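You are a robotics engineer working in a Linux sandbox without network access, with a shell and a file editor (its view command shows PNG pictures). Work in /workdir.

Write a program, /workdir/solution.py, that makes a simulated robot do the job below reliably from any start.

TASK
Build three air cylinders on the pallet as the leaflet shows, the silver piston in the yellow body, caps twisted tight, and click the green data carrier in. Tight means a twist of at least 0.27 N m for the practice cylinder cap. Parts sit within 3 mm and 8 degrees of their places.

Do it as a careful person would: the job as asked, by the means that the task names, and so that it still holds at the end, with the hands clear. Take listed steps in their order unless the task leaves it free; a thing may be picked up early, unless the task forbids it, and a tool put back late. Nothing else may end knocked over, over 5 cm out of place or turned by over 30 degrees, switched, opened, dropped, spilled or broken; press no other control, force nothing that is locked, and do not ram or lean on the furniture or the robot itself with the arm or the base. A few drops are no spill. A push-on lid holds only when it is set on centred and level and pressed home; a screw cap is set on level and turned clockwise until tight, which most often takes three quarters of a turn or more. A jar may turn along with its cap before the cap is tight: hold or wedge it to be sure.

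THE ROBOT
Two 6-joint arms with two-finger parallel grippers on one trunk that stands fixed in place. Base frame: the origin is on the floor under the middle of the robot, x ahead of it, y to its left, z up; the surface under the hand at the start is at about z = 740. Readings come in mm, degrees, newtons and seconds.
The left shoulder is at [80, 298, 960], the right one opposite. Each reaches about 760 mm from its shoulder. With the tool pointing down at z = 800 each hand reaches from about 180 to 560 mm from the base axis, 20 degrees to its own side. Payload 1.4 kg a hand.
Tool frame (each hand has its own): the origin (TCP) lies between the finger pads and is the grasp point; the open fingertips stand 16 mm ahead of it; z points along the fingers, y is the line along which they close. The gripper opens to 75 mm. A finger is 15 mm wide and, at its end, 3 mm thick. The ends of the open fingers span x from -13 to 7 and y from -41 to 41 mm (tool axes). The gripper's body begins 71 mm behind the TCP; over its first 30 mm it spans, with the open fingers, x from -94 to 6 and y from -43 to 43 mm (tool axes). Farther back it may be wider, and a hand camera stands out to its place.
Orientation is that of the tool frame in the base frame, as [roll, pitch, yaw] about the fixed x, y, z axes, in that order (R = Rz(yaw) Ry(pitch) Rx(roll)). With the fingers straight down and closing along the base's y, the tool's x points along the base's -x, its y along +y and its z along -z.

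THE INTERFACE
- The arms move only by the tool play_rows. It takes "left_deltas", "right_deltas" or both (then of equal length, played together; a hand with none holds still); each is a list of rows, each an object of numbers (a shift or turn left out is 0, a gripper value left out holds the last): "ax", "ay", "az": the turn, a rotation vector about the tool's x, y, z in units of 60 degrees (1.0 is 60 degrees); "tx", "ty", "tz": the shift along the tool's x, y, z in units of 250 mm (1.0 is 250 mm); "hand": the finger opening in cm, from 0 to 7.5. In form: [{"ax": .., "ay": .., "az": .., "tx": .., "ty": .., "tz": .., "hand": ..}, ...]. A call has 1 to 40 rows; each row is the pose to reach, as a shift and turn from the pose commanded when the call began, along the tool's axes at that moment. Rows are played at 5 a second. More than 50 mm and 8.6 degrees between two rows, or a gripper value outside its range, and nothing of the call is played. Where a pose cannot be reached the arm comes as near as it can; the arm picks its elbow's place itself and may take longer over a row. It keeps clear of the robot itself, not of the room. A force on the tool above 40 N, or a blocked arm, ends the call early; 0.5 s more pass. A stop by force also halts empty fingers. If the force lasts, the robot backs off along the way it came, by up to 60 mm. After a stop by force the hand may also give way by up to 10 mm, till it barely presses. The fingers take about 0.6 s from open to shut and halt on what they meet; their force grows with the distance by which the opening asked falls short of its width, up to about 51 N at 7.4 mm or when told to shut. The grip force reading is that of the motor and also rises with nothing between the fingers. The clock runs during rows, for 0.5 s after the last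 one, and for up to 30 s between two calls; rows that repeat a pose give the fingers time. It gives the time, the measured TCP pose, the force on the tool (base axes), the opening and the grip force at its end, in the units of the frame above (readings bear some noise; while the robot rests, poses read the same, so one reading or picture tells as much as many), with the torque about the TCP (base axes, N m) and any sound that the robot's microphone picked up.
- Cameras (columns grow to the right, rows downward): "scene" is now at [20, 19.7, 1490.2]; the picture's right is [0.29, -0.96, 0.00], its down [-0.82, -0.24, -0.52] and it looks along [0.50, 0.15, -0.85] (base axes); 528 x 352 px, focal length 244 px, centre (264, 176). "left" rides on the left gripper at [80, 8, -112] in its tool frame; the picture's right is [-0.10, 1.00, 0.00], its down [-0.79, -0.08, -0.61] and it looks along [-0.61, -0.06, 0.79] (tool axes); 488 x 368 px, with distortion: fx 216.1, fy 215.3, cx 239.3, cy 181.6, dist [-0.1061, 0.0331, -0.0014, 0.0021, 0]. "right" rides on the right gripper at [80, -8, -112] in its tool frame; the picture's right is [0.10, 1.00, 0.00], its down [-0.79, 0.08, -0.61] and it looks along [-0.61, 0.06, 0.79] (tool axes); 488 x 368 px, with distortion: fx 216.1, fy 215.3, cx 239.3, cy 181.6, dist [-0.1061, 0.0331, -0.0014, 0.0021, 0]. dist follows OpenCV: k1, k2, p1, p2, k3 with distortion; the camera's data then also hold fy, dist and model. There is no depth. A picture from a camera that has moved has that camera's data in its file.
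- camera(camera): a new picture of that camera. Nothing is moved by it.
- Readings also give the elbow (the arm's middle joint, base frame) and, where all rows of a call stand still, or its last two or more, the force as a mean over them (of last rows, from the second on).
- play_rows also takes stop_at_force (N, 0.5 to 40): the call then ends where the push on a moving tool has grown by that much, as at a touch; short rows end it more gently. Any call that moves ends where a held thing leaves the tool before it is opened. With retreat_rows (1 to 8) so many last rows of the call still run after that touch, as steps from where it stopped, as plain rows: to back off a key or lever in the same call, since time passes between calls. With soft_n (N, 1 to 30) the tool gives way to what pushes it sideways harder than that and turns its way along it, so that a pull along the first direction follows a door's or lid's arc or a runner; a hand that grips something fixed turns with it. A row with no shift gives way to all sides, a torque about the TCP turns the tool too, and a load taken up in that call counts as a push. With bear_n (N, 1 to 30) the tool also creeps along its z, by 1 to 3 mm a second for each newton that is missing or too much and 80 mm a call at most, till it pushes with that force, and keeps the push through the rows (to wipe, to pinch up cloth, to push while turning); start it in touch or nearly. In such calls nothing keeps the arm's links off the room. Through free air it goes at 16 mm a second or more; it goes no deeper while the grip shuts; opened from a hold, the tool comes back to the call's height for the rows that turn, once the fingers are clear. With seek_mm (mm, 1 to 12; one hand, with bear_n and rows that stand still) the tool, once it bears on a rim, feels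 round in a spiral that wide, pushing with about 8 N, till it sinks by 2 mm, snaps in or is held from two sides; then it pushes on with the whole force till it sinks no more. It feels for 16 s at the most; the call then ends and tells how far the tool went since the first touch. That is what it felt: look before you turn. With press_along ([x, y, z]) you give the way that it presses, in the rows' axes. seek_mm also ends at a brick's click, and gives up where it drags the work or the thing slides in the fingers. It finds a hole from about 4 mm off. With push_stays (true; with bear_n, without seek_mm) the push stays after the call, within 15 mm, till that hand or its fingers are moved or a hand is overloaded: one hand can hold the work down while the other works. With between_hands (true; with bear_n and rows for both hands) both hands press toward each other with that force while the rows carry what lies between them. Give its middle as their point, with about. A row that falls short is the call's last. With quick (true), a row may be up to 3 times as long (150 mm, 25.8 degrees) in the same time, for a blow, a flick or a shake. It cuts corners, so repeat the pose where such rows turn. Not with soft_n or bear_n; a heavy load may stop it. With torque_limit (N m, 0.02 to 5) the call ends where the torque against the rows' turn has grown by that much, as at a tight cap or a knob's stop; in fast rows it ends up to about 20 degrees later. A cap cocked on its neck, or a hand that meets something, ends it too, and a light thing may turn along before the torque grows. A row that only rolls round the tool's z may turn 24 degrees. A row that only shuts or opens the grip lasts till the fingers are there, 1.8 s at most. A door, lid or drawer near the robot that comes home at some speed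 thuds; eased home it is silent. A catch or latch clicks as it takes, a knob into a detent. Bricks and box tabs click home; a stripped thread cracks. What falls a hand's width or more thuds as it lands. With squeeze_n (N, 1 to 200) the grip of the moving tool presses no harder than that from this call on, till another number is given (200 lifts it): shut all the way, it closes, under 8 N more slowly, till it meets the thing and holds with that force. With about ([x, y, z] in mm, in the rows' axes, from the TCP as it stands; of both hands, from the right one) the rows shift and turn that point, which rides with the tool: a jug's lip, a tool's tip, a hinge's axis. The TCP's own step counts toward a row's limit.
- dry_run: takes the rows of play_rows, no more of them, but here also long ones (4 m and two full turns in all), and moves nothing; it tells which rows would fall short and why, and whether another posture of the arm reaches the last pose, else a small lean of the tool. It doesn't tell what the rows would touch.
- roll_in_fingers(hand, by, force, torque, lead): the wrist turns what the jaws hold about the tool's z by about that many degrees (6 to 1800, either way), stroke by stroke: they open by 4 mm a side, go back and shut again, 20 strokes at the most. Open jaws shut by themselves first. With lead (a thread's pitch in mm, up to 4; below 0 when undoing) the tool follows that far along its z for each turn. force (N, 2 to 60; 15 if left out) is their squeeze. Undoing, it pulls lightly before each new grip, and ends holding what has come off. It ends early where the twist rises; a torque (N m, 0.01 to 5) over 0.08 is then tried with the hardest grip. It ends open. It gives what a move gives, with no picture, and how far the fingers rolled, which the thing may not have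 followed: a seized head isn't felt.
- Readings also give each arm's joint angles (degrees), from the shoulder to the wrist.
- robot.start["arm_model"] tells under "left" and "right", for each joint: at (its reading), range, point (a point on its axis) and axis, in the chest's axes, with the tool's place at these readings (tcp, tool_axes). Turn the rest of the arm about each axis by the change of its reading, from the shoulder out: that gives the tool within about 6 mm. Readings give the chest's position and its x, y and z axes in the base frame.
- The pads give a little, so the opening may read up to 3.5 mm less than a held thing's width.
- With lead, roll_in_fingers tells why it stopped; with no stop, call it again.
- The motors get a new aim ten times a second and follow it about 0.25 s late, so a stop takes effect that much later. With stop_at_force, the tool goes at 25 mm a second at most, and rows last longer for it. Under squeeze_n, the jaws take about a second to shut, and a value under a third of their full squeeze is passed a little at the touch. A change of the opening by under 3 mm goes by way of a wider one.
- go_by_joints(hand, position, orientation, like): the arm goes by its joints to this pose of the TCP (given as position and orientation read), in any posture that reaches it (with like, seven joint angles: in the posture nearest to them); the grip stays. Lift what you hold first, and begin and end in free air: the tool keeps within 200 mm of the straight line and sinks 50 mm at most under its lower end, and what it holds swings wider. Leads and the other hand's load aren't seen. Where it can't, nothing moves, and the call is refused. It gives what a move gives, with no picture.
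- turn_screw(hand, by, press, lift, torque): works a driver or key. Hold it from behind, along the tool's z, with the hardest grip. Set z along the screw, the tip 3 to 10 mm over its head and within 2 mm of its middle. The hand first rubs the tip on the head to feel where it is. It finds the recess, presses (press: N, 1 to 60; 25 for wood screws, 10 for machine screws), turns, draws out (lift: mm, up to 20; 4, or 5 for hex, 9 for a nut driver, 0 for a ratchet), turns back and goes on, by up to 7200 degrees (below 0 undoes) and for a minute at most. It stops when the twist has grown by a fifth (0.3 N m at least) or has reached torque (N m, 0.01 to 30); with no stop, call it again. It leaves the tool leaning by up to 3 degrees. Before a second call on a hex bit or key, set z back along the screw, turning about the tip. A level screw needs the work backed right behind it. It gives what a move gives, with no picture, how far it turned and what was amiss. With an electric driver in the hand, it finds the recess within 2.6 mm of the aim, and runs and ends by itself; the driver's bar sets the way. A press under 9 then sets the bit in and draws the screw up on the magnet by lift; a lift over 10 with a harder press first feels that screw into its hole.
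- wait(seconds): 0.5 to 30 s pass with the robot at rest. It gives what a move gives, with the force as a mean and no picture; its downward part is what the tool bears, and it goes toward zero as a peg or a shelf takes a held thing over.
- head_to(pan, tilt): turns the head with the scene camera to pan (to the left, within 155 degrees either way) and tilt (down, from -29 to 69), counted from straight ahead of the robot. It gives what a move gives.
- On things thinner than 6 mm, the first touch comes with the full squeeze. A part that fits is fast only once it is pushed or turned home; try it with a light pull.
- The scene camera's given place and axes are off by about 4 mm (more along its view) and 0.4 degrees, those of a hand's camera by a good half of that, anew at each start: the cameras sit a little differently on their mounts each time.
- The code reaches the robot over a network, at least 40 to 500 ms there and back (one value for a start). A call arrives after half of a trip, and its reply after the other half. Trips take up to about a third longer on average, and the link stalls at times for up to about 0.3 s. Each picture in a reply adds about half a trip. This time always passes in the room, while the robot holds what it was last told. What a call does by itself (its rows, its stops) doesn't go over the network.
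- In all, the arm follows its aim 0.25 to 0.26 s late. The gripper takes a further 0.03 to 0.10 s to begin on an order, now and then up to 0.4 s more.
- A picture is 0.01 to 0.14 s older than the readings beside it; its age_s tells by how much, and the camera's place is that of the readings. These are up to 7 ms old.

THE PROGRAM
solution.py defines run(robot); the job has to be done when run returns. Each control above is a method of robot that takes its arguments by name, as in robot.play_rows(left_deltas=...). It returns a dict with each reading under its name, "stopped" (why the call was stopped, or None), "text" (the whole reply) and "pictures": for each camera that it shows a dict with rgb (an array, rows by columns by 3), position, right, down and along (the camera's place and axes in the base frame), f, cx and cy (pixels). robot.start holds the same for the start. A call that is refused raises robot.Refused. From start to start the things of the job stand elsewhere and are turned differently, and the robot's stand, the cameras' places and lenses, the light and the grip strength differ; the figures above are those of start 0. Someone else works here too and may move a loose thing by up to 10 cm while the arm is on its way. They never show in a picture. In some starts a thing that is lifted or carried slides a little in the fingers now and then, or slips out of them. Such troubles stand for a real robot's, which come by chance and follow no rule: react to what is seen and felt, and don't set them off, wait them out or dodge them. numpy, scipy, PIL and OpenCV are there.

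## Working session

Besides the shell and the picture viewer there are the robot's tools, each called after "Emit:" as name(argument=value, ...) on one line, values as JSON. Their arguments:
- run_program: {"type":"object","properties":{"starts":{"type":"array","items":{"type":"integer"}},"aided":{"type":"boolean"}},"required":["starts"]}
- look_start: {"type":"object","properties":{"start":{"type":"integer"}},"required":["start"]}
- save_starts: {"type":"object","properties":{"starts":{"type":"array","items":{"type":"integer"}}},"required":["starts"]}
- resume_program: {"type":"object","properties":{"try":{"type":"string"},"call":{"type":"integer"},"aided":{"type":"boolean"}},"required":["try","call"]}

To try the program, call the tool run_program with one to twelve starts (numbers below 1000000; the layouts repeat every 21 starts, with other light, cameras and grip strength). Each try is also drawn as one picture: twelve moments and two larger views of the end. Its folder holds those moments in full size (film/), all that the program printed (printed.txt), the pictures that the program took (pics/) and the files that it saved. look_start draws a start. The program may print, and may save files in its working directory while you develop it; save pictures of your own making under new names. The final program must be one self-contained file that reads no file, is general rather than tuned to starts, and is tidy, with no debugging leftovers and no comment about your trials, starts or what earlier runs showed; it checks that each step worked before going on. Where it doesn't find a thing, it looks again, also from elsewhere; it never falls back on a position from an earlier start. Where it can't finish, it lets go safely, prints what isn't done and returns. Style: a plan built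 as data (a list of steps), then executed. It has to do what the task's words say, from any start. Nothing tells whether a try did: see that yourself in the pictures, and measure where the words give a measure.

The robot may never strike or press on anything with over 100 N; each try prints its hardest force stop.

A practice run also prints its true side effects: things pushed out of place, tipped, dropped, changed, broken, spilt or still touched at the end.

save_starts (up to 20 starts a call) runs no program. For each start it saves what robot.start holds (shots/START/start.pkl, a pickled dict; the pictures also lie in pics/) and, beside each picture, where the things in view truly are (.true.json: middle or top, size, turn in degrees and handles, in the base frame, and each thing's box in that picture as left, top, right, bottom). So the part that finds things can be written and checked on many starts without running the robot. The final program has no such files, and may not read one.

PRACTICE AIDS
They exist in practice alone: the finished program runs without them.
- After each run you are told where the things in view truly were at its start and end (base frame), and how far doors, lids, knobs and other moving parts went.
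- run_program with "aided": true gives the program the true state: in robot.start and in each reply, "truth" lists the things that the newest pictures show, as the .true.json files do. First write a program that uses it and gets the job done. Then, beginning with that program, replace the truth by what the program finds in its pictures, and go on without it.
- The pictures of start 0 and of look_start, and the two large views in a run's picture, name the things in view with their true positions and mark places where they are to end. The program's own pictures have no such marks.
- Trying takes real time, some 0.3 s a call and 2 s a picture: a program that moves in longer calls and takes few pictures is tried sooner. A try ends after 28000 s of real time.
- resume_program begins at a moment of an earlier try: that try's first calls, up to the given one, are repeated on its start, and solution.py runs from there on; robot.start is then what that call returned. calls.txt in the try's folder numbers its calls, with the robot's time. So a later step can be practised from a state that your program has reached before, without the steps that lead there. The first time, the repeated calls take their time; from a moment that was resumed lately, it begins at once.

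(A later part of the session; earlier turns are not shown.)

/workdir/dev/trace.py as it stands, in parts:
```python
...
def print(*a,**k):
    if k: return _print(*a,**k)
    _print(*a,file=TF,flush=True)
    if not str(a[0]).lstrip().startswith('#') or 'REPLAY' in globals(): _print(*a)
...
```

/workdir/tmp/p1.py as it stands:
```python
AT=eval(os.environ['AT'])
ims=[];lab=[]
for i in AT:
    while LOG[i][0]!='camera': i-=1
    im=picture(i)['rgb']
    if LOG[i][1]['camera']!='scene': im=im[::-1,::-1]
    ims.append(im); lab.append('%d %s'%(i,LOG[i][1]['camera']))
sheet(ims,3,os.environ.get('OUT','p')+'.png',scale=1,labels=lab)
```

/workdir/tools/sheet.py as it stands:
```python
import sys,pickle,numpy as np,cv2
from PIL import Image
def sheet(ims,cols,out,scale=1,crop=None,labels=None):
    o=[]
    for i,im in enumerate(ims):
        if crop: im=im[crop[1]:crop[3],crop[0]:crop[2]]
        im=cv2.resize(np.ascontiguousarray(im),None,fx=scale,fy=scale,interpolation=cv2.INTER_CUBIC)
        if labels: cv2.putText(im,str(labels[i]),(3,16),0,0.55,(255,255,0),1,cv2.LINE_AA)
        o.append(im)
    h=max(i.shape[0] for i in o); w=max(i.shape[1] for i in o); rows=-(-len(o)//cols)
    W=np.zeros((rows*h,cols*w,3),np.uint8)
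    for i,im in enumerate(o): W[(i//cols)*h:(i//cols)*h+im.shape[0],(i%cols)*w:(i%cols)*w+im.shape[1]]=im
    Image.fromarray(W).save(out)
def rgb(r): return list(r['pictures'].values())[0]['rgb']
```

Emit:
run_program(starts=[84,85,86,87,88,89,90,91,92,93,94,95], aided=true)

```text
start 84: the program ran to its end; ended at 1812 s after 1453 calls; force stops 0; side effects: none; picture: runs/034_start84/film.png
truly, at the start (base frame, mm): practice pallet middle [490.0, 135.0, 754.0], turned -90.0 degrees; red practice cylinder body middle [558.0, 531.0, 755.0], turned -24.0 degrees; black practice piston middle [477.0, -264.0, 754.0], turned -2.0 degrees; practice spring middle [374.0, 209.0, 750.0], turned -38.0 degrees; yellow practice cylinder body middle [393.0, 520.0, 755.0], turned -164.0 degrees; silver practice piston middle [608.0, 6.0, 754.0], turned -43.0 degrees; white practice cylinder body middle [389.0, 378.0, 755.0], turned 120.0 degrees; black practice piston middle [402.0, -17.0, 754.0], turned 133.0 degrees; practice spring middle [361.0, -37.0, 750.0], turned 171.0 degrees; practice cylinder cap middle [552.0, 461.0, 768.0], turned -90.0 degrees; practice cylinder cap middle [552.0, 385.0, 768.0], turned -90.0 degrees; practice cylinder cap middle [552.0, 309.0, 768.0], turned -90.0 degrees; data carrier middle [361.0, 157.0, 750.0], turned 161.0 degrees; cylinder shell board middle [510.0, 385.0, 753.0], turned -90.0 degrees; piston and spring board middle [519.0, -116.0, 747.0], turned -88.0 degrees
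truly, at the end (base frame, mm): practice pallet middle [490.0, 135.0, 754.0], turned -90.0 degrees; red practice cylinder body middle [503.0, 209.0, 777.0], turned -105.0 degrees; black practice piston middle [477.0, -264.0, 754.0], turned -2.0 degrees; yellow practice cylinder body middle [503.0, 135.0, 777.0], turned 139.0 degrees; silver practice piston middle [608.0, 6.0, 754.0], turned -43.0 degrees; white practice cylinder body middle [503.0, 61.0, 777.0], turned 78.0 degrees; practice spring middle [361.0, -34.0, 750.0], turned 166.0 degrees; practice cylinder cap middle [552.0, 461.0, 768.0], turned -90.0 degrees; practice cylinder cap middle [552.0, 385.0, 768.0], turned -90.0 degrees; practice cylinder cap middle [552.0, 309.0, 768.0], turned -90.0 degrees; data carrier middle [361.0, 157.0, 750.0], turned 161.0 degrees; cylinder shell board middle [510.0, 385.0, 753.0], turned -90.0 degrees
set_body yellow - the yellow body is not where it was
drop_in silver piston yellow - the fingers shut to 19 mm, which is not the part's width
drop_in silver piston yellow - the fingers shut to 19 mm, which is not the part's width
drop_in silver piston yellow - the fingers shut to 19 mm, which is not the part's width
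drop_in silver piston yellow - the fingers shut to 19 mm, which is not the part's width
drop_in silver piston yellow - the fingers shut to 19 mm, which is not the part's width
drop_in silver piston yellow - the fingers shut to 19 mm, which is not the part's width
Not done: drop_in silver piston yellow
Not done: drop_in black piston white
Not done: drop_in spring red
Not done: drop_in spring yellow
Not done: drop_in spring white
Not done: set_cap red
Not done: set_cap yellow
Not done: set_cap white
Not done: tighten red
Not done: tighten yellow
Not done: tighten white
Not done: click_carrier
calls 1454 pictures 259 cpu 272

start 85: the program ran to its end; ended at 2120 s after 1485 calls; force stops 0; side effects: none; picture: runs/034_start85/film.png
truly, at the start (base frame, mm): practice pallet middle [471.0, 92.0, 754.0], turned -179.0 degrees; red practice cylinder body middle [577.0, -66.0, 755.0], turned 17.0 degrees; practice spring middle [495.0, -319.0, 750.0], turned -42.0 degrees; yellow practice cylinder body middle [553.0, 456.0, 755.0], turned -88.0 degrees; silver practice piston middle [469.0, -174.0, 754.0], turned 178.0 degrees; practice spring middle [424.0, -238.0, 750.0], turned 128.0 degrees; white practice cylinder body middle [443.0, 355.0, 755.0], turned 20.0 degrees; black practice piston middle [626.0, 144.0, 754.0], turned -5.0 degrees; practice spring middle [421.0, -183.0, 750.0], turned 140.0 degrees; practice cylinder cap middle [615.0, 379.0, 768.0], turned -86.0 degrees; practice cylinder cap middle [621.0, 303.0, 768.0], turned -86.0 degrees; practice cylinder cap middle [627.0, 228.0, 768.0], turned -86.0 degrees; data carrier middle [496.0, -90.0, 750.0], turned -71.0 degrees; piston and spring board middle [560.0,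 -205.0, 747.0], turned -90.0 degrees; cylinder shell board middle [579.0, 300.0, 753.0], turned -86.0 degrees
truly, at the end (base frame, mm): practice pallet middle [471.0, 91.0, 754.0], turned -179.0 degrees; red practice cylinder body middle [546.0, 79.0, 777.0], turned -15.0 degrees; yellow practice cylinder body middle [471.0, 78.0, 777.0], turned -118.0 degrees; silver practice piston middle [472.0, 78.0, 779.0], turned -170.0 degrees; white practice cylinder body middle [397.0, 76.0, 777.0], turned -24.0 degrees; practice cylinder cap middle [546.0, 79.0, 791.0], turned 150.0 degrees; practice cylinder cap middle [471.0, 78.0, 791.0], turned 155.0 degrees; practice cylinder cap middle [397.0, 76.0, 791.0], turned 143.0 degrees; data carrier middle [471.0, 129.0, 772.0], turned -150.0 degrees
drop_in spring white - the spring does not go into the white body
calls 1486 pictures 246 cpu 164

start 86: the program ran to its end; ended at 2090 s after 1409 calls; force stops 0; side effects: none; picture: runs/034_start86/film.png
truly, at the start (base frame, mm): practice pallet middle [446.0, -11.0, 754.0], turned -178.0 degrees; red practice cylinder body middle [623.0, 42.0, 755.0], turned 170.0 degrees; black practice piston middle [429.0, -108.0, 754.0], turned 69.0 degrees; practice spring middle [415.0, -286.0, 750.0], turned -20.0 degrees; yellow practice cylinder body middle [401.0, 400.0, 755.0], turned -178.0 degrees; practice spring middle [613.0, -68.0, 750.0], turned -16.0 degrees; white practice cylinder body middle [489.0, 276.0, 766.0], turned 11.0 degrees; black practice piston middle [483.0, 88.0, 754.0], turned -21.0 degrees; practice spring middle [572.0, -130.0, 750.0], turned -21.0 degrees; practice cylinder cap middle [556.0, 367.0, 768.0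], turned -79.0 degrees; practice cylinder cap middle [571.0, 292.0, 768.0], turned -79.0 degrees; practice cylinder cap middle [586.0, 218.0, 768.0], turned -79.0 degrees; data carrier middle [463.0, -386.0, 750.0], turned -32.0 degrees; piston and spring board middle [560.0, -255.0, 747.0], turned -90.0 degrees; cylinder shell board middle [530.0, 284.0, 753.0], turned -79.0 degrees
truly, at the end (base frame, mm): practice pallet middle [446.0, -11.0, 754.0], turned -178.0 degrees; red practice cylinder body middle [520.0, -21.0, 777.0], turned 154.0 degrees; black practice piston middle [372.0, -27.0, 779.0], turned 70.0 degrees; yellow practice cylinder body middle [447.0, -24.0, 777.0], turned 125.0 degrees; white practice cylinder body middle [372.0, -28.0, 777.0], turned -33.0 degrees; practice cylinder cap middle [520.0, -21.0, 791.0], turned 149.0 degrees; practice cylinder cap middle [372.0, -28.0, 791.0], turned 145.0 degrees; practice cylinder cap middle [447.0, -24.0, 791.0], turned 160.0 degrees; data carrier middle [444.0, 27.0, 772.0], turned 35.0 degrees; cylinder shell board middle [530.0, 284.0, 753.0], turned -78.0 degrees
calls 1410 pictures 236 cpu 158

start 87: the program ran to its end; ended at 1530 s after 1176 calls; force stops 0; side effects: none; picture: runs/034_start87/film.png
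truly, at the start (base frame, mm): practice pallet middle [493.0, 73.0, 754.0], turned -90.0 degrees; red practice cylinder body middle [570.0, 502.0, 755.0], turned 139.0 degrees; black practice piston middle [402.0, -234.0, 754.0], turned -65.0 degrees; practice spring middle [516.0, -306.0, 750.0], turned 23.0 degrees; yellow practice cylinder body middle [390.0, 423.0, 755.0], turned 60.0 degrees; silver practice piston middle [635.0, -163.0, 754.0], turned 60.0 degrees; practice spring middle [370.0, -15.0, 750.0], turned 28.0 degrees; white practice cylinder body middle [658.0, 376.0, 755.0], turned 46.0 degrees; black practice piston middle [444.0, -280.0, 754.0], turned 72.0 degrees; practice spring middle [393.0, 70.0, 750.0], turned 173.0 degrees; practice cylinder cap middle [558.0, 416.0, 768.0], turned -89.0 degrees; practice cylinder cap middle [560.0, 340.0, 768.0], turned -89.0 degrees; practice cylinder cap middle [562.0, 264.0, 768.0], turned -89.0 degrees; data carrier middle [604.0, -205.0, 750.0], turned -91.0 degrees; piston and spring board middle [510.0, -155.0, 747.0], turned -90.0 degrees; cylinder shell board middle [518.0, 339.0, 753.0], turned -89.0 degrees
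truly, at the end (base frame, mm): practice pallet middle [493.0, 73.0, 754.0], turned -90.0 degrees; red practice cylinder body middle [507.0, 147.0, 777.0], turned 98.0 degrees; yellow practice cylinder body middle [507.0, 73.0, 777.0], turned 13.0 degrees; silver practice piston middle [508.0, 73.0, 779.0], turned 119.0 degrees; white practice cylinder body middle [506.0, -1.0, 777.0], turned 33.0 degrees; black practice piston middle [506.0, -1.0, 779.0], turned 51.0 degrees; practice cylinder cap middle [507.0, 147.0, 791.0], turned 150.0 degrees; practice cylinder cap middle [507.0, 73.0, 791.0], turned 149.0 degrees; practice cylinder cap middle [506.0, -1.0, 791.0], turned 152.0 degrees; cylinder shell board middle [518.0, 339.0, 753.0], turned -89.0 degrees
calls 1177 pictures 209 cpu 139

start 88: the program ran to its end; ended at 1727 s after 1400 calls; force stops 0; side effects: none; picture: runs/034_start88/film.png
truly, at the start (base frame, mm): practice pallet middle [491.0, 125.0, 754.0], turned -86.0 degrees; red practice cylinder body middle [646.0, 397.0, 755.0], turned -117.0 degrees; black practice piston middle [370.0, -29.0, 754.0], turned 172.0 degrees; practice spring middle [568.0, -247.0, 750.0], turned -79.0 degrees; yellow practice cylinder body middle [375.0, 381.0, 755.0], turned -122.0 degrees; silver practice piston middle [434.0, -228.0, 754.0], turned 151.0 degrees; practice spring middle [388.0, 175.0, 750.0], turned -126.0 degrees; white practice cylinder body middle [486.0, 520.0, 755.0], turned -178.0 degrees; black practice piston middle [598.0, 28.0, 754.0], turned -16.0 degrees; practice spring middle [613.0, -171.0, 750.0], turned 91.0 degrees; practice cylinder cap middle [579.0, 457.0, 768.0], turned -92.0 degrees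; practice cylinder cap middle [577.0, 381.0, 768.0], turned -92.0 degrees; practice cylinder cap middle [575.0, 305.0, 768.0], turned -92.0 degrees; data carrier middle [374.0, 117.0, 750.0], turned 138.0 degrees; piston and spring board middle [491.0, -110.0, 747.0], turned -88.0 degrees; cylinder shell board middle [535.0, 382.0, 753.0], turned -92.0 degrees
truly, at the end (base frame, mm): practice pallet middle [491.0, 125.0, 754.0], turned -86.0 degrees; red practice cylinder body middle [500.0, 199.0, 777.0], turned -141.0 degrees; black practice piston middle [500.0, 200.0, 779.0], turned -167.0 degrees; yellow practice cylinder body middle [506.0, 126.0, 777.0], turned -158.0 degrees; silver practice piston middle [506.0, 125.0, 779.0], turned 105.0 degrees; white practice cylinder body middle [510.0, 52.0, 777.0], turned 66.0 degrees; practice cylinder cap middle [506.0, 126.0, 791.0], turned 139.0 degrees; practice cylinder cap middle [500.0, 199.0, 791.0], turned 157.0 degrees; practice cylinder cap middle [510.0, 52.0, 791.0], turned 147.0 degrees; data carrier middle [454.0, 122.0, 772.0], turned 159.0 degrees; cylinder shell board middle [535.0, 382.0, 753.0], turned -92.0 degrees
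calls 1401 pictures 231 cpu 151

start 89: the program ran to its end; ended at 3708 s after 2427 calls; force stops 0; side effects: none; picture: runs/034_start89/film.png
truly, at the start (base frame, mm): practice pallet middle [503.0, 45.0, 754.0], turned -89.0 degrees; red practice cylinder body middle [468.0, 209.0, 766.0], turned 0.0 degrees; black practice piston middle [418.0, -172.0, 754.0], turned -67.0 degrees; practice spring middle [614.0, -134.0, 750.0], turned -55.0 degrees; yellow practice cylinder body middle [368.0, 365.0, 755.0], turned 64.0 degrees; silver practice piston middle [601.0, -212.0, 754.0], turned -19.0 degrees; practice spring middle [608.0, 8.0, 750.0], turned -50.0 degrees; white practice cylinder body middle [439.0, 453.0, 755.0], turned 39.0 degrees; black practice piston middle [639.0, -222.0, 754.0], turned 179.0 degrees; practice spring middle [452.0, -322.0, 750.0], turned -47.0 degrees; practice cylinder cap middle [552.0, 361.0, 768.0], turned -90.0 degrees; practice cylinder cap middle [552.0, 285.0, 768.0], turned -90.0 degrees; practice cylinder cap middle [552.0, 209.0, 768.0], turned -90.0 degrees; data carrier middle [383.0, -70.0, 750.0], turned -20.0 degrees; piston and spring board middle [510.0, -205.0, 747.0], turned -90.0 degrees; cylinder shell board middle [510.0, 285.0, 753.0], turned -90.0 degrees
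truly, at the end (base frame, mm): practice pallet middle [503.0, 44.0, 754.0], turned -89.0 degrees; red practice cylinder body middle [515.0, 119.0, 777.0], turned -14.0 degrees; yellow practice cylinder body middle [516.0, 45.0, 777.0], turned 23.0 degrees; white practice cylinder body middle [518.0, -29.0, 777.0], turned -25.0 degrees; black practice piston middle [515.0, 120.0, 779.0], turned -140.0 degrees; practice cylinder cap middle [516.0, 45.0, 791.0], turned 140.0 degrees; practice cylinder cap middle [518.0, -29.0, 791.0], turned 98.0 degrees; practice cylinder cap middle [515.0, 119.0, 791.0], turned 140.0 degrees; data carrier middle [465.0, 44.0, 772.0], turned 12.0 degrees; cylinder shell board middle [510.0, 285.0, 753.0], turned -90.0 degrees; piston and spring board middle [510.0, -205.0, 747.0], turned -90.0 degrees
drop_in silver piston yellow - the fingers shut to 19 mm, which is not the part's width
drop_in spring white - the fingers shut to 0 mm, which is not the part's width
set_cap yellow - the cap rests on the rim
set_cap white - the cap rests on the rim
set_cap white - the cap does not come over its seat
calls 2428 pictures 400 cpu 327

start 90: the program ran to its end; ended at 2141 s after 1385 calls; force stops 0; side effects: none; picture: runs/034_start90/film.png
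truly, at the start (base frame, mm): practice pallet middle [532.0, 77.0, 754.0], turned 4.0 degrees; red practice cylinder body middle [509.0, 191.0, 755.0], turned 12.0 degrees; black practice piston middle [442.0, -163.0, 754.0], turned 178.0 degrees; practice spring middle [430.0, -99.0, 750.0], turned 91.0 degrees; yellow practice cylinder body middle [616.0, 495.0, 755.0], turned 13.0 degrees; silver practice piston middle [596.0, -291.0, 754.0], turned -66.0 degrees; practice spring middle [443.0, -250.0, 750.0], turned 69.0 degrees; white practice cylinder body middle [417.0, 254.0, 755.0], turned -3.0 degrees; black practice piston middle [418.0, -123.0, 754.0], turned -20.0 degrees; practice spring middle [433.0, -294.0, 750.0], turned -1.0 degrees; practice cylinder cap middle [602.0, 411.0, 768.0], turned -90.0 degrees; practice cylinder cap middle [602.0, 335.0, 768.0], turned -90.0 degrees; practice cylinder cap middle [602.0, 259.0, 768.0], turned -90.0 degrees; data carrier middle [674.0, -214.0, 750.0], turned 75.0 degrees; piston and spring board middle [560.0, -155.0, 747.0], turned -90.0 degrees; cylinder shell board middle [560.0, 335.0, 753.0], turned -90.0 degrees
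truly, at the end (base frame, mm): practice pallet middle [532.0, 77.0, 754.0], turned 4.0 degrees; red practice cylinder body middle [457.0, 86.0, 777.0], turned 33.0 degrees; black practice piston middle [457.0, 86.0, 779.0], turned 176.0 degrees; practice spring middle [457.0, 88.0, 781.0], turned -147.0 degrees; yellow practice cylinder body middle [531.0, 91.0, 777.0], turned -33.0 degrees; silver practice piston middle [531.0, 92.0, 779.0], turned -36.0 degrees; white practice cylinder body middle [605.0, 96.0, 777.0], turned -17.0 degrees; black practice piston middle [604.0, 96.0, 779.0], turned -17.0 degrees; practice cylinder cap middle [457.0, 86.0, 791.0], turned 140.0 degrees; practice cylinder cap middle [605.0, 96.0, 791.0], turned 139.0 degrees; practice cylinder cap middle [531.0, 91.0, 791.0], turned 166.0 degrees; data carrier middle [535.0, 39.0, 772.0], turned 115.0 degrees; cylinder shell board middle [560.0, 335.0, 753.0], turned -90.0 degrees
drop_in silver piston yellow - the fingers shut to 19 mm, which is not the part's width
calls 1386 pictures 241 cpu 161

start 91: the program ran to its end; ended at 727 s after 581 calls; force stops 0; side effects: practice spring yellow is still touched; picture: runs/034_start91/film.png
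truly, at the start (base frame, mm): practice pallet middle [370.0, 96.0, 754.0], turned 177.0 degrees; red practice cylinder body middle [366.0, 298.0, 755.0], turned 46.0 degrees; black practice piston middle [616.0, 50.0, 754.0], turned -87.0 degrees; practice spring middle [378.0, -106.0, 750.0], turned 88.0 degrees; yellow practice cylinder body middle [648.0, 431.0, 755.0], turned -134.0 degrees; silver practice piston middle [515.0, 69.0, 754.0], turned 172.0 degrees; practice spring middle [613.0, 198.0, 750.0], turned -172.0 degrees; white practice cylinder body middle [595.0, 528.0, 755.0], turned -100.0 degrees; black practice piston middle [401.0, -148.0, 754.0], turned -48.0 degrees; practice spring middle [419.0, -41.0, 750.0], turned 151.0 degrees; practice cylinder cap middle [554.0, 452.0, 768.0], turned -91.0 degrees; practice cylinder cap middle [553.0, 376.0, 768.0], turned -91.0 degrees; practice cylinder cap middle [551.0, 300.0, 768.0], turned -91.0 degrees; data carrier middle [563.0, 130.0, 750.0], turned -112.0 degrees; cylinder shell board middle [511.0, 377.0, 753.0], turned -91.0 degrees; piston and spring board middle [510.0, -105.0, 747.0], turned -90.0 degrees
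truly, at the end (base frame, mm): practice pallet middle [370.0, 96.0, 754.0], turned 177.0 degrees; red practice cylinder body middle [442.0, 78.0, 777.0], turned 16.0 degrees; yellow practice cylinder body middle [369.0, 82.0, 777.0], turned 179.0 degrees; practice spring middle [600.0, 204.0, 842.0], turned -172.0 degrees; white practice cylinder body middle [295.0, 85.0, 777.0], turned 148.0 degrees; practice cylinder cap middle [554.0, 452.0, 768.0], turned -91.0 degrees; practice cylinder cap middle [553.0, 376.0, 768.0], turned -91.0 degrees; practice cylinder cap middle [551.0, 300.0, 768.0], turned -91.0 degrees; data carrier middle [563.0, 130.0, 750.0], turned -112.0 degrees; air cylinder leaflet middle [784.0, 156.0, 873.0], turned -90.0 degrees; cylinder shell board middle [511.0, 377.0, 753.0], turned -91.0 degrees; piston and spring board middle [510.0, -105.0, 747.0], turned -90.0 degrees
drop_in spring yellow - there is no free spot on the table
drop_in spring yellow - there is no free spot on the table
drop_in spring yellow - there is no free spot on the table
drop_in spring yellow - there is no free spot on the table
drop_in spring yellow - there is no free spot on the table
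drop_in spring yellow - there is no free spot on the table
While clearing away, there is no free spot on the table
While clearing away, there is no free spot on the table
While clearing away, there is no free spot on the table
While clearing away, there is no free spot on the table
Not done: drop_in spring yellow
Not done: drop_in spring white
Not done: set_cap red
Not done: set_cap yellow
Not done: set_cap white
Not done: tighten red
Not done: tighten yellow
Not done: tighten white
Not done: click_carrier
calls 582 pictures 102 cpu 102

start 92: the program ran to its end; ended at 1852 s after 1380 calls; force stops 0; side effects: none; picture: runs/034_start92/film.png
truly, at the start (base frame, mm): practice pallet middle [470.0, 75.0, 754.0], turned 176.0 degrees; red practice cylinder body middle [649.0, 341.0, 755.0], turned -34.0 degrees; black practice piston middle [444.0, -297.0, 754.0], turned 18.0 degrees; practice spring middle [617.0, 19.0, 750.0], turned -72.0 degrees; yellow practice cylinder body middle [370.0, 302.0, 755.0], turned -178.0 degrees; silver practice piston middle [360.0, -66.0, 754.0], turned 44.0 degrees; white practice cylinder body middle [371.0, 228.0, 755.0], turned -37.0 degrees; black practice piston middle [401.0, -108.0, 754.0], turned -22.0 degrees; practice cylinder cap middle [584.0, 387.0, 768.0], turned -97.0 degrees; practice cylinder cap middle [575.0, 312.0, 768.0], turned -97.0 degrees; practice cylinder cap middle [566.0, 236.0, 768.0], turned -97.0 degrees; data carrier middle [461.0, -360.0, 750.0], turned -104.0 degrees; cylinder shell board middle [533.0, 317.0, 753.0], turned -97.0 degrees
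truly, at the end (base frame, mm): practice pallet middle [470.0, 75.0, 754.0], turned 176.0 degrees; red practice cylinder body middle [542.0, 57.0, 777.0], turned -57.0 degrees; yellow practice cylinder body middle [469.0, 62.0, 777.0], turned 150.0 degrees; silver practice piston middle [469.0, 62.0, 779.0], turned 60.0 degrees; white practice cylinder body middle [394.0, 66.0, 777.0], turned -61.0 degrees; black practice piston middle [394.0, 67.0, 779.0], turned -8.0 degrees; practice cylinder cap middle [542.0, 57.0, 791.0], turned 137.0 degrees; practice cylinder cap middle [469.0, 62.0, 791.0], turned 140.0 degrees; practice cylinder cap middle [394.0, 66.0, 791.0], turned 142.0 degrees; data carrier middle [472.0, 113.0, 772.0], turned -93.0 degrees; cylinder shell board middle [533.0, 317.0, 753.0], turned -97.0 degrees
drop_in black piston red - the black piston does not come over its seat
calls 1381 pictures 232 cpu 155

start 93: the program ran to its end; ended at 1941 s after 1407 calls; force stops 0; side effects: none; picture: runs/034_start93/film.png
truly, at the start (base frame, mm): practice pallet middle [419.0, 70.0, 754.0], turned 2.0 degrees; red practice cylinder body middle [650.0, 338.0, 755.0], turned 4.0 degrees; black practice piston middle [413.0, -269.0, 754.0], turned 46.0 degrees; practice spring middle [378.0, -34.0, 750.0], turned -33.0 degrees; yellow practice cylinder body middle [379.0, 232.0, 755.0], turned -159.0 degrees; silver practice piston middle [632.0, -158.0, 754.0], turned -6.0 degrees; practice spring middle [612.0, -195.0, 750.0], turned 4.0 degrees; white practice cylinder body middle [597.0, 163.0, 755.0], turned 91.0 degrees; black practice piston middle [612.0, -57.0, 754.0], turned -90.0 degrees; practice cylinder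 cap middle [560.0, 410.0, 768.0], turned -89.0 degrees; practice cylinder cap middle [561.0, 334.0, 768.0], turned -89.0 degrees; practice cylinder cap middle [562.0, 258.0, 768.0], turned -89.0 degrees; data carrier middle [391.0, -74.0, 750.0], turned 168.0 degrees; piston and spring board middle [510.0, -155.0, 747.0], turned -90.0 degrees; cylinder shell board middle [519.0, 333.0, 753.0], turned -89.0 degrees
truly, at the end (base frame, mm): practice pallet middle [419.0, 70.0, 754.0], turned 2.0 degrees; red practice cylinder body middle [344.0, 81.0, 777.0], turned -24.0 degrees; black practice piston middle [344.0, 82.0, 779.0], turned 87.0 degrees; practice spring middle [344.0, 84.0, 781.0], turned -24.0 degrees; yellow practice cylinder body middle [417.0, 84.0, 777.0], turned 179.0 degrees; silver practice piston middle [417.0, 85.0, 779.0], turned 2.0 degrees; practice spring middle [417.0, 85.0, 781.0], turned 89.0 degrees; white practice cylinder body middle [492.0, 87.0, 777.0], turned 76.0 degrees; black practice piston middle [491.0, 87.0, 779.0], turned 16.0 degrees; practice cylinder cap middle [492.0, 87.0, 791.0], turned 142.0 degrees; practice cylinder cap middle [417.0, 84.0, 791.0], turned 145.0 degrees; practice cylinder cap middle [344.0, 81.0, 791.0], turned 149.0 degrees; data carrier middle [420.0, 32.0, 772.0], turned 149.0 degrees; cylinder shell board middle [519.0, 333.0, 753.0], turned -89.0 degrees
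drop_in silver piston yellow - the fingers shut to 19 mm, which is not the part's width
calls 1408 pictures 241 cpu 173

start 94: the program ran to its end; ended at 1825 s after 1364 calls; force stops 0; side effects: none; picture: runs/034_start94/film.png
truly, at the start (base frame, mm): practice pallet middle [490.0, 137.0, 754.0], turned -96.0 degrees; red practice cylinder body middle [370.0, 250.0, 755.0], turned 58.0 degrees; black practice piston middle [449.0, -258.0, 754.0], turned 142.0 degrees; practice spring middle [372.0, -189.0, 750.0], turned 148.0 degrees; yellow practice cylinder body middle [411.0, 545.0, 755.0], turned -164.0 degrees; silver practice piston middle [404.0, -95.0, 754.0], turned -96.0 degrees; practice spring middle [530.0, -228.0, 750.0], turned -121.0 degrees; white practice cylinder body middle [404.0, 376.0, 755.0], turned 132.0 degrees; black practice piston middle [609.0, -192.0, 754.0], turned 5.0 degrees; practice spring middle [363.0, -52.0, 750.0], turned -7.0 degrees; practice cylinder cap middle [558.0, 495.0, 768.0], turned -90.0 degrees; practice cylinder cap middle [558.0, 419.0, 768.0], turned -90.0 degrees; practice cylinder cap middle [558.0, 343.0, 768.0], turned -90.0 degrees; data carrier middle [615.0, 110.0, 750.0], turned 122.0 degrees; piston and spring board middle [510.0, -105.0, 747.0], turned -90.0 degrees; cylinder shell board middle [516.0, 419.0, 753.0], turned -90.0 degrees
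truly, at the end (base frame, mm): practice pallet middle [490.0, 137.0, 754.0], turned -96.0 degrees; red practice cylinder body middle [512.0, 208.0, 777.0], turned 55.0 degrees; yellow practice cylinder body middle [503.0, 135.0, 777.0], turned 164.0 degrees; white practice cylinder body middle [495.0, 62.0, 777.0], turned 108.0 degrees; practice cylinder cap middle [495.0, 62.0, 791.0], turned 128.0 degrees; practice cylinder cap middle [503.0, 135.0, 791.0], turned 144.0 degrees; practice cylinder cap middle [512.0, 208.0, 791.0], turned 163.0 degrees; data carrier middle [452.0, 141.0, 772.0], turned 119.0 degrees; cylinder shell board middle [516.0, 419.0, 753.0], turned -90.0 degrees
drop_in spring white - the white body is not where it was
calls 1365 pictures 229 cpu 152

start 95: the program ran to its end; ended at 1715 s after 1179 calls; force stops 8, the hardest at 49 N; side effects: none; picture: runs/034_start95/film.png
truly, at the start (base frame, mm): practice pallet middle [490.0, 185.0, 754.0], turned -90.0 degrees; red practice cylinder body middle [384.0, 449.0, 755.0], turned 10.0 degrees; black practice piston middle [647.0, -86.0, 754.0], turned -40.0 degrees; practice spring middle [606.0, 137.0, 750.0], turned 132.0 degrees; yellow practice cylinder body middle [390.0, 523.0, 755.0], turned -22.0 degrees; silver practice piston middle [517.0, -195.0, 754.0], turned -27.0 degrees; practice spring middle [426.0, -190.0, 750.0], turned 129.0 degrees; white practice cylinder body middle [376.0, 208.0, 755.0], turned 142.0 degrees; black practice piston middle [372.0, 79.0, 754.0], turned -142.0 degrees; practice spring middle [420.0, -11.0, 750.0], turned -11.0 degrees; practice cylinder cap middle [552.0, 511.0, 768.0], turned -90.0 degrees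; practice cylinder cap middle [552.0, 435.0, 768.0], turned -90.0 degrees; practice cylinder cap middle [552.0, 359.0, 768.0], turned -90.0 degrees; data carrier middle [599.0, 195.0, 750.0], turned -130.0 degrees; piston and spring board middle [510.0, -55.0, 747.0], turned -90.0 degrees; cylinder shell board middle [510.0, 435.0, 753.0], turned -90.0 degrees
truly, at the end (base frame, mm): practice pallet middle [490.0, 185.0, 754.0], turned -90.0 degrees; red practice cylinder body middle [320.0, 120.0, 760.0], turned -124.0 degrees; yellow practice cylinder body middle [504.0, 185.0, 777.0], turned -70.0 degrees; white practice cylinder body middle [503.0, 111.0, 777.0], turned 136.0 degrees; practice cylinder cap middle [503.0, 111.0, 791.0], turned -137.0 degrees; practice cylinder cap middle [504.0, 185.0, 791.0], turned -122.0 degrees; cylinder shell board middle [510.0, 435.0, 753.0], turned -90.0 degrees; piston and spring board middle [510.0, -55.0, 747.0], turned -90.0 degrees; air cylinder leaflet middle [763.0, 238.0, 873.0], turned -83.0 degrees
ed - the left arm stopped in row 10 (left hand): the held thing left the tool; the commanded pose is now the measured one
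tighten red - the cylinder is not where it was
tighten red - the fingers shut to 23 mm, which is not the part's width
tighten red - the carrier is not where it was
tighten red - the carrier is not where it was
tighten red - the left arm stopped in row 6 (left hand): the force on the tool passed its limit at 40 N (the readings are from after the stop) (hand on the other arm); the commanded pose is now the measured one
While getting clear, the left arm stopped in row 6 (left hand): the force on the tool passed its limit at 40 N (the readings are from after the stop) (hand on the other arm); the commanded pose is now the measured one
While clearing away, the left arm stopped in row 7 (left hand): the arm was blocked (hand on the other arm); the commanded pose is now the measured one
While getting clear, the left arm stopped in row 5 (left hand): the force on the tool passed its limit at 40 N (the readings are from after the stop) (hand on the other arm); the commanded pose is now the measured one
While clearing away, the left arm stopped in row 6 (left hand): the arm was blocked (hand on the other arm); the commanded pose is now the measured one
While getting clear, the left arm stopped in row 5 (left hand): the force on the tool passed its limit at 40 N (the readings are from after the stop) (hand on the other arm); the commanded pose is now the measured one
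While clearing away, the left arm stopped in row 7 (left hand): the force on the tool passed its limit at 49 N (the readings are from after the stop) (hand on the other arm); the commanded pose is now the measured one
While getting clear, the left arm stopped in row 5 (left hand): the force on the tool passed its limit at 40 N (the readings are from after the stop) (hand on the other arm); the commanded pose is now the measured one
While clearing away, the left arm stopped in row 6 (left hand): the force on the tool passed its limit at 49 N (the readings are from after the stop) (hand on the other arm); the commanded pose is now the measured one
While getting clear, the left arm stopped in row 5 (left hand): the force on the tool passed its limit at 40 N (the readings are from after the stop) (hand on the other arm); the commanded pose is now the measured one
Not done: tighten red
Not done: tighten yellow
Not done: tighten white
Not done: click_carrier
calls 1180 pictures 209 cpu 139
```

```bash
cd /workdir; echo; grep -v "NOT tracked" runs/034_start95/trace.txt | sed -n '/tighten red/,$p' | cut -c1-260 | head -24; echo; grep -v "NOT tracked" runs/034_start84/trace.txt | cut -c1-330 | sed -n '1,6p;/drop_in silver/,$p' | head -40
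```

```text
#936 tighten red cpu 121
  #942 take red cylinder [493.4 257.7 779.5] l yaw-6 tilt5 c-30.0 lean 0
  #959   held [ 1.4  0.  38.4] w 47.0 q0.78 n109 s0 [-0.1  0.  -0.1] true [501.0, 259.0] z[802.0, 833.0] tilt 0 yaw -34.0 est-true [-10.3  -0.9   0.9]
tighten red - the left arm stopped in row 10 (left hand): the held thing left the tool; the commanded pose is now the measured one
#964 tighten red cpu 123
tighten red - the cylinder is not where it was
#974 look_around cpu 125
  #1060 survey [('carrier', (589, 194), 5.0), ('carrier', (779, -515), 0.2), ('carrier', (782, -488), 0.1)]
#1060 tighten red cpu 134
  #1067 take carrier [589.1 195.3 750. ] l yaw-11 tilt20 c-2.1 lean 0
  #1106   held [-0.9 -0.  21.5] w 18.6 none true [597.0, 195.0] z[800.0, 819.0] tilt 1 yaw -130.0 est-true [-8.9 -0.6 -0.4]
tighten red - the fingers shut to 23 mm, which is not the part's width
#1128 tighten red cpu 138
tighten red - the carrier is not where it was
#1139 tighten red cpu 138
  #1158 heard thud
  #1159 handed over [ 5.9 -0.   7.5] 21.4
tighten red - the carrier is not where it was
#1164 tighten red cpu 139
tighten red - the left arm stopped in row 6 (left hand): the force on the tool passed its limit at 40 N (the readings are from after the stop) (hand on the other arm); the commanded pose is now the measured one
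While getting clear, the left arm stopped in row 6 (left hand): the force on the tool passed its limit at 40 N (the readings are from after the stop) (hand on the other arm); the commanded pose is now the measured one
While clearing away, the left arm stopped in row 7 (left hand): the arm was blocked (hand on the other arm); the commanded pose is now the measured one
While getting clear, the left arm stopped in row 5 (left hand): the force on the tool passed its limit at 40 N (the readings are from after the stop) (hand on the other arm); the commanded pose is now the measured one
While clearing away, the left arm stopped in row 6 (left hand): the arm was blocked (hand on the other arm); the commanded pose is now the measured one

#0 look_around cpu 1
  #6 find_fixture pallet True [494.8 143.3 740. ]
  #6 find_fixture piston board True [ 524.9 -106.8  740. ]
  #6 find_fixture shell board True [516.7 391.  740. ]
  #88 survey [('cap', (551, 391), 8.4), ('cap', (551, 316), 8.1), ('cap', (549, 468), 7.3), ('black piston', (401, -12), 6.9), ('carrier', (358, 162), 5.1), ('white body', (385, 381), 4.2), ('yellow body', (390, 525), 4.0), ('red body', (555, 538), 3.8), ('black piston', (475, -258), 3.7), ('spring', (583, 201), 3.6), ('spring',
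#88 set_body red cpu 31
#340 drop_in silver piston yellow cpu 60
  #461 take silver piston [375.8 214.1 753.5] l yaw-15 tilt5 c-4.9 lean 0
drop_in silver piston yellow - the fingers shut to 19 mm, which is not the part's width
#474 drop_in silver piston yellow cpu 85
  #563 take silver piston [589.8 197.4 747.8] l yaw-30 tilt20 c4.0 ASIDE lean 105
drop_in silver piston yellow - the fingers shut to 19 mm, which is not the part's width
#579 look_around cpu 106
  #665 survey [('cap', (550, 391), 8.6), ('cap', (551, 315), 8.5), ('cap', (550, 466), 7.3), ('black piston', (479, -258), 5.5), ('carrier', (360, 162), 4.8), ('spring', (584, 202), 3.6), ('spring', (362, -32), 2.2), ('silver piston', (785, -521), 0.1), ('silver piston', (607, 13), 2.5), ('silver piston', (370, 212), 2.4)]
#665 drop_in silver piston yellow cpu 130
  #756 take silver piston [361.1 -30.7 753.5] l yaw-48 tilt5 c-4.9 lean 0
drop_in silver piston yellow - the fingers shut to 19 mm, which is not the part's width
#773 drop_in silver piston yellow cpu 152
  #1009 take silver piston [588.8 201.4 747.8] l yaw-30 tilt20 c4.0 ASIDE lean 105
drop_in silver piston yellow - the fingers shut to 19 mm, which is not the part's width
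#1026 look_around cpu 201
  #1112 survey [('cap', (550, 315), 8.6), ('cap', (548, 392), 8.3), ('cap', (548, 467), 7.3), ('black piston', (479, -257), 5.2), ('carrier', (360, 162), 4.9), ('spring', (584, 204), 3.5), ('spring', (363, -35), 2.1), ('silver piston', (581, -18), 2.0), ('silver piston', (378, 211), 2.5), ('silver piston', (608, 13), 0.3), ('sil
#1112 drop_in silver piston yellow cpu 221
  #1309 take silver piston [375.1 215.6 753.5] l yaw-15 tilt5 c-4.8 lean 0
drop_in silver piston yellow - the fingers shut to 19 mm, which is not the part's width
#1343 drop_in silver piston yellow cpu 250
  #1432 take silver piston [361.5 -29.9 753.5] l yaw-48 tilt5 c-4.9 lean 0
drop_in silver piston yellow - the fingers shut to 19 mm, which is not the part's width
Not done: drop_in silver piston yellow
Not done: drop_in black piston white
Not done: drop_in spring red
Not done: drop_in spring yellow
Not done: drop_in spring white
Not done: set_cap red
Not done: set_cap yellow
Not done: set_cap white
Not done: tighten red
Not done: tighten yellow
Not done: tighten white
Not done: click_carrier
```

```bash
cd /workdir; grep -v "NOT tracked" runs/034_start91/trace.txt | cut -c1-330 | sed -n '1,6p;/drop_in spring yellow/,$p' | head -14; for s in 85 86 87 88 89 90 92 93 94; do echo $s $(grep -c "sink" runs/034_start$s/trace.txt) $(grep -c "set aside" runs/034_start$s/trace.txt) $(grep -c pinch runs/034_start$s/trace.txt) $(grep -c SLID runs/034_start$s/trace.txt) $(grep -c TEXT runs/034_start$s/trace.txt); grep twist runs/034_start$s/trace.txt | cut -c1-120; done
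```

```text
#0 look_around cpu 1
  #6 find_fixture pallet True [369.2  98.6 740. ]
  #6 find_fixture piston board True [ 509.3 -101.   740. ]
  #6 find_fixture shell board True [509.  380.6 740. ]
  #88 survey [('cap', (554, 378), 8.6), ('carrier', (563, 130), 7.2), ('cap', (555, 455), 7.1), ('cap', (553, 302), 7.0), ('red body', (366, 298), 6.3), ('black piston', (617, 51), 5.8), ('silver piston', (516, 70), 5.2), ('black piston', (403, -148), 5.2), ('spring', (380, -106), 5.1, 'LYING'), ('spring', (613, 198), 5.0), ('sp
#88 set_body red cpu 33
#528 drop_in spring yellow cpu 84
  #550 take spring [610.1 196.1 750. ] l yaw+30 tilt35 c5.8 ASIDE lean 90
  #579   SLID spring [-1.6 -0.  -0.7] q0.66 n13 s4 [0.1 1.8 0.5] true [608.0, 201.0] z[801.0, 822.0] tilt 1 yaw -172.0 est-true [-0.8 -1.8  0.7]
  #579   held [5.5 0.1 5. ] w 18.9 q0.82 n29 s2 [-0.5 -0.8 -1.1] true [608.0, 201.0] z[801.0, 822.0] tilt 1 yaw -172.0 est-true [-0.8 -1.8  0.7]
drop_in spring yellow - there is no free spot on the table
drop_in spring yellow - there is no free spot on the table
drop_in spring yellow - there is no free spot on the table
drop_in spring yellow - there is no free spot on the table
85 20 5 6 0 0
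  #1102 twist 0.08 0.04 0.02 0.19 0.22 0.32 0.38 0.67 w 46.6 free 79 True
  #1240 twist 0.07 0.04 0.06 0.06 0.22 0.33 0.43 0.94 w 46.4 free 79 True
  #1350 twist 0.06 0.13 0.06 0.04 0.03 0.06 0.20 0.36 0.33 0.86 w 46.3 free 103 True
86 16 2 8 1 0
  #1054 twist 0.08 0.05 0.03 0.01 0.18 0.25 0.35 0.69 w 46.5 free 87 True
  #1176 twist 0.12 0.08 0.07 0.03 0.27 0.28 0.38 0.86 w 46.2 free 79 True
  #1297 twist 0.03 0.08 0.05 0.09 0.20 0.29 0.37 0.83 w 46.2 free 79 True
87 16 2 6 0 0
  #849 twist -0.01 0.02 0.04 0.06 0.24 0.25 0.32 0.96 w 46.4 free 87 True
  #975 twist 0.13 0.11 0.03 0.13 0.12 0.22 0.31 0.77 w 46.7 free 87 True
  #1077 twist 0.02 0.09 0.07 0.19 0.24 0.23 0.32 0.83 w 46.4 free 87 True
88 17 3 6 0 0
  #1008 twist 0.09 0.06 0.03 0.06 0.28 0.29 0.42 0.90 w 46.6 free 79 True
  #1163 twist 0.03 -0.00 0.06 0.05 0.20 0.23 0.29 0.76 w 46.3 free 87 True
  #1297 twist 0.07 0.03 0.06 0.04 0.13 0.37 0.31 0.89 w 46.6 free 87 True
89 20 6 6 0 0
  #2063 twist 0.12 0.12 0.21 0.12 0.24 0.20 0.03 0.17 0.17 0.37 0.42 w 46.3 free 103 False
  #2091 twist 0.93 w 46.3 free 0 True
  #2186 twist 0.18 0.09 0.12 0.10 0.20 0.26 0.38 0.86 w 46.5 free 79 True
  #2312 twist 0.11 0.18 0.23 0.07 0.12 0.17 0.08 0.31 0.31 0.25 1.07 w 46.3 free 111 True
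90 17 5 6 1 0
  #1011 twist 0.06 0.04 0.05 0.06 0.23 0.32 0.44 0.84 w 46.5 free 79 True
  #1122 twist 0.15 0.03 0.18 0.11 0.27 0.34 0.42 0.78 w 46.2 free 79 True
  #1237 twist -0.03 0.01 0.06 0.03 0.03 0.10 0.20 0.34 0.37 0.96 w 46.5 free 95 True
92 19 4 6 0 1
  #972 twist 0.04 0.08 0.04 0.05 0.29 0.32 0.42 0.73 w 46.4 free 79 True
  #1100 twist 0.04 0.11 0.04 0.16 0.27 0.37 0.40 0.85 w 46.4 free 71 True
  #1232 twist 0.02 0.06 0.04 0.09 0.29 0.22 0.46 0.96 w 46.8 free 79 True
93 18 3 6 0 0
  #1065 twist 0.05 0.10 0.05 0.09 0.25 0.24 0.38 0.79 w 46.4 free 79 True
  #1187 twist 0.05 0.05 0.11 0.18 0.23 0.36 0.41 0.91 w 46.6 free 71 True
  #1309 twist 0.18 0.09 0.09 0.10 0.30 0.30 0.42 0.89 w 46.4 free 79 True
94 18 3 6 0 0
  #987 twist 0.04 0.12 0.04 0.07 0.14 0.33 0.32 0.81 w 46.5 free 87 True
  #1094 twist 0.05 0.07 0.13 0.07 0.25 0.29 0.44 0.80 w 46.5 free 79 True
  #1221 twist 0.05 0.03 0.05 0.07 0.21 0.11 0.29 0.24 0.44 0.96 w 46.5 free 95 True
```

```bash
cd /workdir; export OPENBLAS_NUM_THREADS=1; python - <<'E'
import pickle
L=pickle.load(open('/workdir/runs/034_start95/log.pkl','rb'))
for i in range(954,974):
    n,k,r=L[i]
    if n=='camera': print(i,n,[(t['name'][:12]+t['name'][-5:],t['centre'],t['tilt']) for t in r['truth'] if 'body' in t['name'] or 'cap' in t['name'] or 'piston' in t['name'] and 'board' not in t['name'] or t['name']=='practice spring'])
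    else: print(i,n,len(k.get('left_deltas',[])),{x:k[x] for x in k if x in('squeeze_n',)},r['time'],r['left_position'],r['left_orientation'],r['left_gripper_width'],r['left_gripper_force'],r.get('heard'))
E
AT="[956,959,970,1050]" OUT=p python tools/rp.py 034_start95 tmp/p1.py
```

```text
954 wait 0 {} 1375.9 [503.5, 255.1, 801.0] [177.4, 6.9, 169.5] 68.5 0.1 None
955 camera [('red practice body', [504.0, 259.0, 777.0], 0), ('yellow pract body', [504.0, 185.0, 777.0], 0), ('silver practiston', [504.0, 185.0, 779.0], 0), ('practice sprpring', [504.0, 186.0, 781.0], 0), ('white practi body', [503.0, 111.0, 777.0], 0), ('black practiiston', [504.0, 259.0, 779.0], 0), ('practice cylr cap', [503.0, 111.0, 791.0], 0), ('practice cylr cap', [504.0, 185.0, 791.0], 0), ('practice cylr cap', [504.0, 259.0, 791.0], 0)]
956 play_rows 2 {'squeeze_n': 200} 1378.3 [503.3, 255.3, 800.7] [177.4, 6.8, 169.5] 47.0 49.2 None
957 play_rows 6 {} 1380.3 [500.6, 257.8, 843.7] [177.3, 6.5, 169.7] 47.0 50.5 None
958 wait 0 {} 1381.7 [500.4, 257.8, 844.0] [177.3, 6.4, 169.7] 47.0 50.0 None
959 camera [('red practice body', [501.0, 259.0, 817.0], 0), ('black practiiston', [503.0, 111.0, 779.0], 0), ('yellow pract body', [504.0, 185.0, 777.0], 0), ('silver practiston', [504.0, 185.0, 779.0], 0), ('practice sprpring', [504.0, 186.0, 781.0], 0), ('white practi body', [503.0, 111.0, 777.0], 0), ('black practiiston', [501.0, 259.0, 820.0], 0), ('practice cylr cap', [503.0, 111.0, 791.0], 0), ('practice cylr cap', [504.0, 185.0, 791.0], 0), ('practice cylr cap', [501.0, 259.0, 832.0], 0)]
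960 play_rows 2 {} 1383.4 [494.0, 259.4, 873.5] [177.2, 6.9, 169.7] 47.0 50.1 None
961 play_rows 10 {} 1386.4 [388.5, 77.7, 906.9] [-150.2, 16.2, 140.4] 0.0 38.7 None
962 play_rows 2 {'squeeze_n': 200} 1387.8 [388.5, 77.5, 906.9] [-150.2, 16.2, 140.4] 14.1 0.1 None
963 play_rows 5 {} 1389.6 [393.0, 94.8, 937.4] [-150.3, 15.8, 140.6] 14.1 0.2 None
964 go_by_joints 0 {} 1390.6 [393.3, 93.8, 936.8] [-150.3, 15.9, 140.5] 14.1 0.1 None
965 play_rows 7 {} 1393.3 [384.6, 66.6, 952.6] [178.5, 7.8, 137.7] 74.9 0.1 None
966 wait 0 {} 1394.6 [385.0, 67.2, 952.6] [178.2, 7.6, 137.9] 74.9 0.0 None
967 camera [('red practice body', [321.0, 119.0, 760.0], 180), ('yellow pract body', [504.0, 185.0, 777.0], 0), ('silver practiston', [504.0, 185.0, 779.0], 0), ('practice sprpring', [504.0, 186.0, 781.0], 0), ('white practi body', [503.0, 111.0, 777.0], 0), ('practice cylr cap', [503.0, 111.0, 791.0], 0), ('practice cylr cap', [504.0, 185.0, 791.0], 0), ('practice cylr cap', [321.0, 119.0, 746.0], 180)]
968 play_rows 5 {} 1397.0 [410.9, 227.6, 911.8] [178.6, -9.6, 163.2] 74.9 0.1 None
969 go_by_joints 0 {} 1398.0 [412.1, 227.3, 913.4] [178.6, -9.5, 163.4] 74.9 0.0 None
970 play_rows 2 {} 1399.3 [410.6, 227.3, 915.2] [178.6, -9.9, 163.2] 74.9 0.0 None
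971 wait 0 {} 1400.6 [407.9, 228.0, 913.8] [178.7, -10.5, 163.2] 74.9 0.0 None
972 camera [('red practice body', [321.0, 119.0, 760.0], 180), ('yellow pract body', [504.0, 185.0, 777.0], 0), ('silver practiston', [504.0, 185.0, 779.0], 0), ('practice sprpring', [504.0, 186.0, 781.0], 0), ('white practi body', [503.0, 111.0, 777.0], 0), ('practice cylr cap', [503.0, 111.0, 791.0], 0), ('practice cylr cap', [504.0, 185.0, 791.0], 0), ('practice cylr cap', [321.0, 119.0, 746.0], 180)]
973 play_rows 2 {'squeeze_n': 200} 1403.6 [407.7, 227.8, 914.0] [178.7, -10.5, 163.2] 74.9 0.1 None
```

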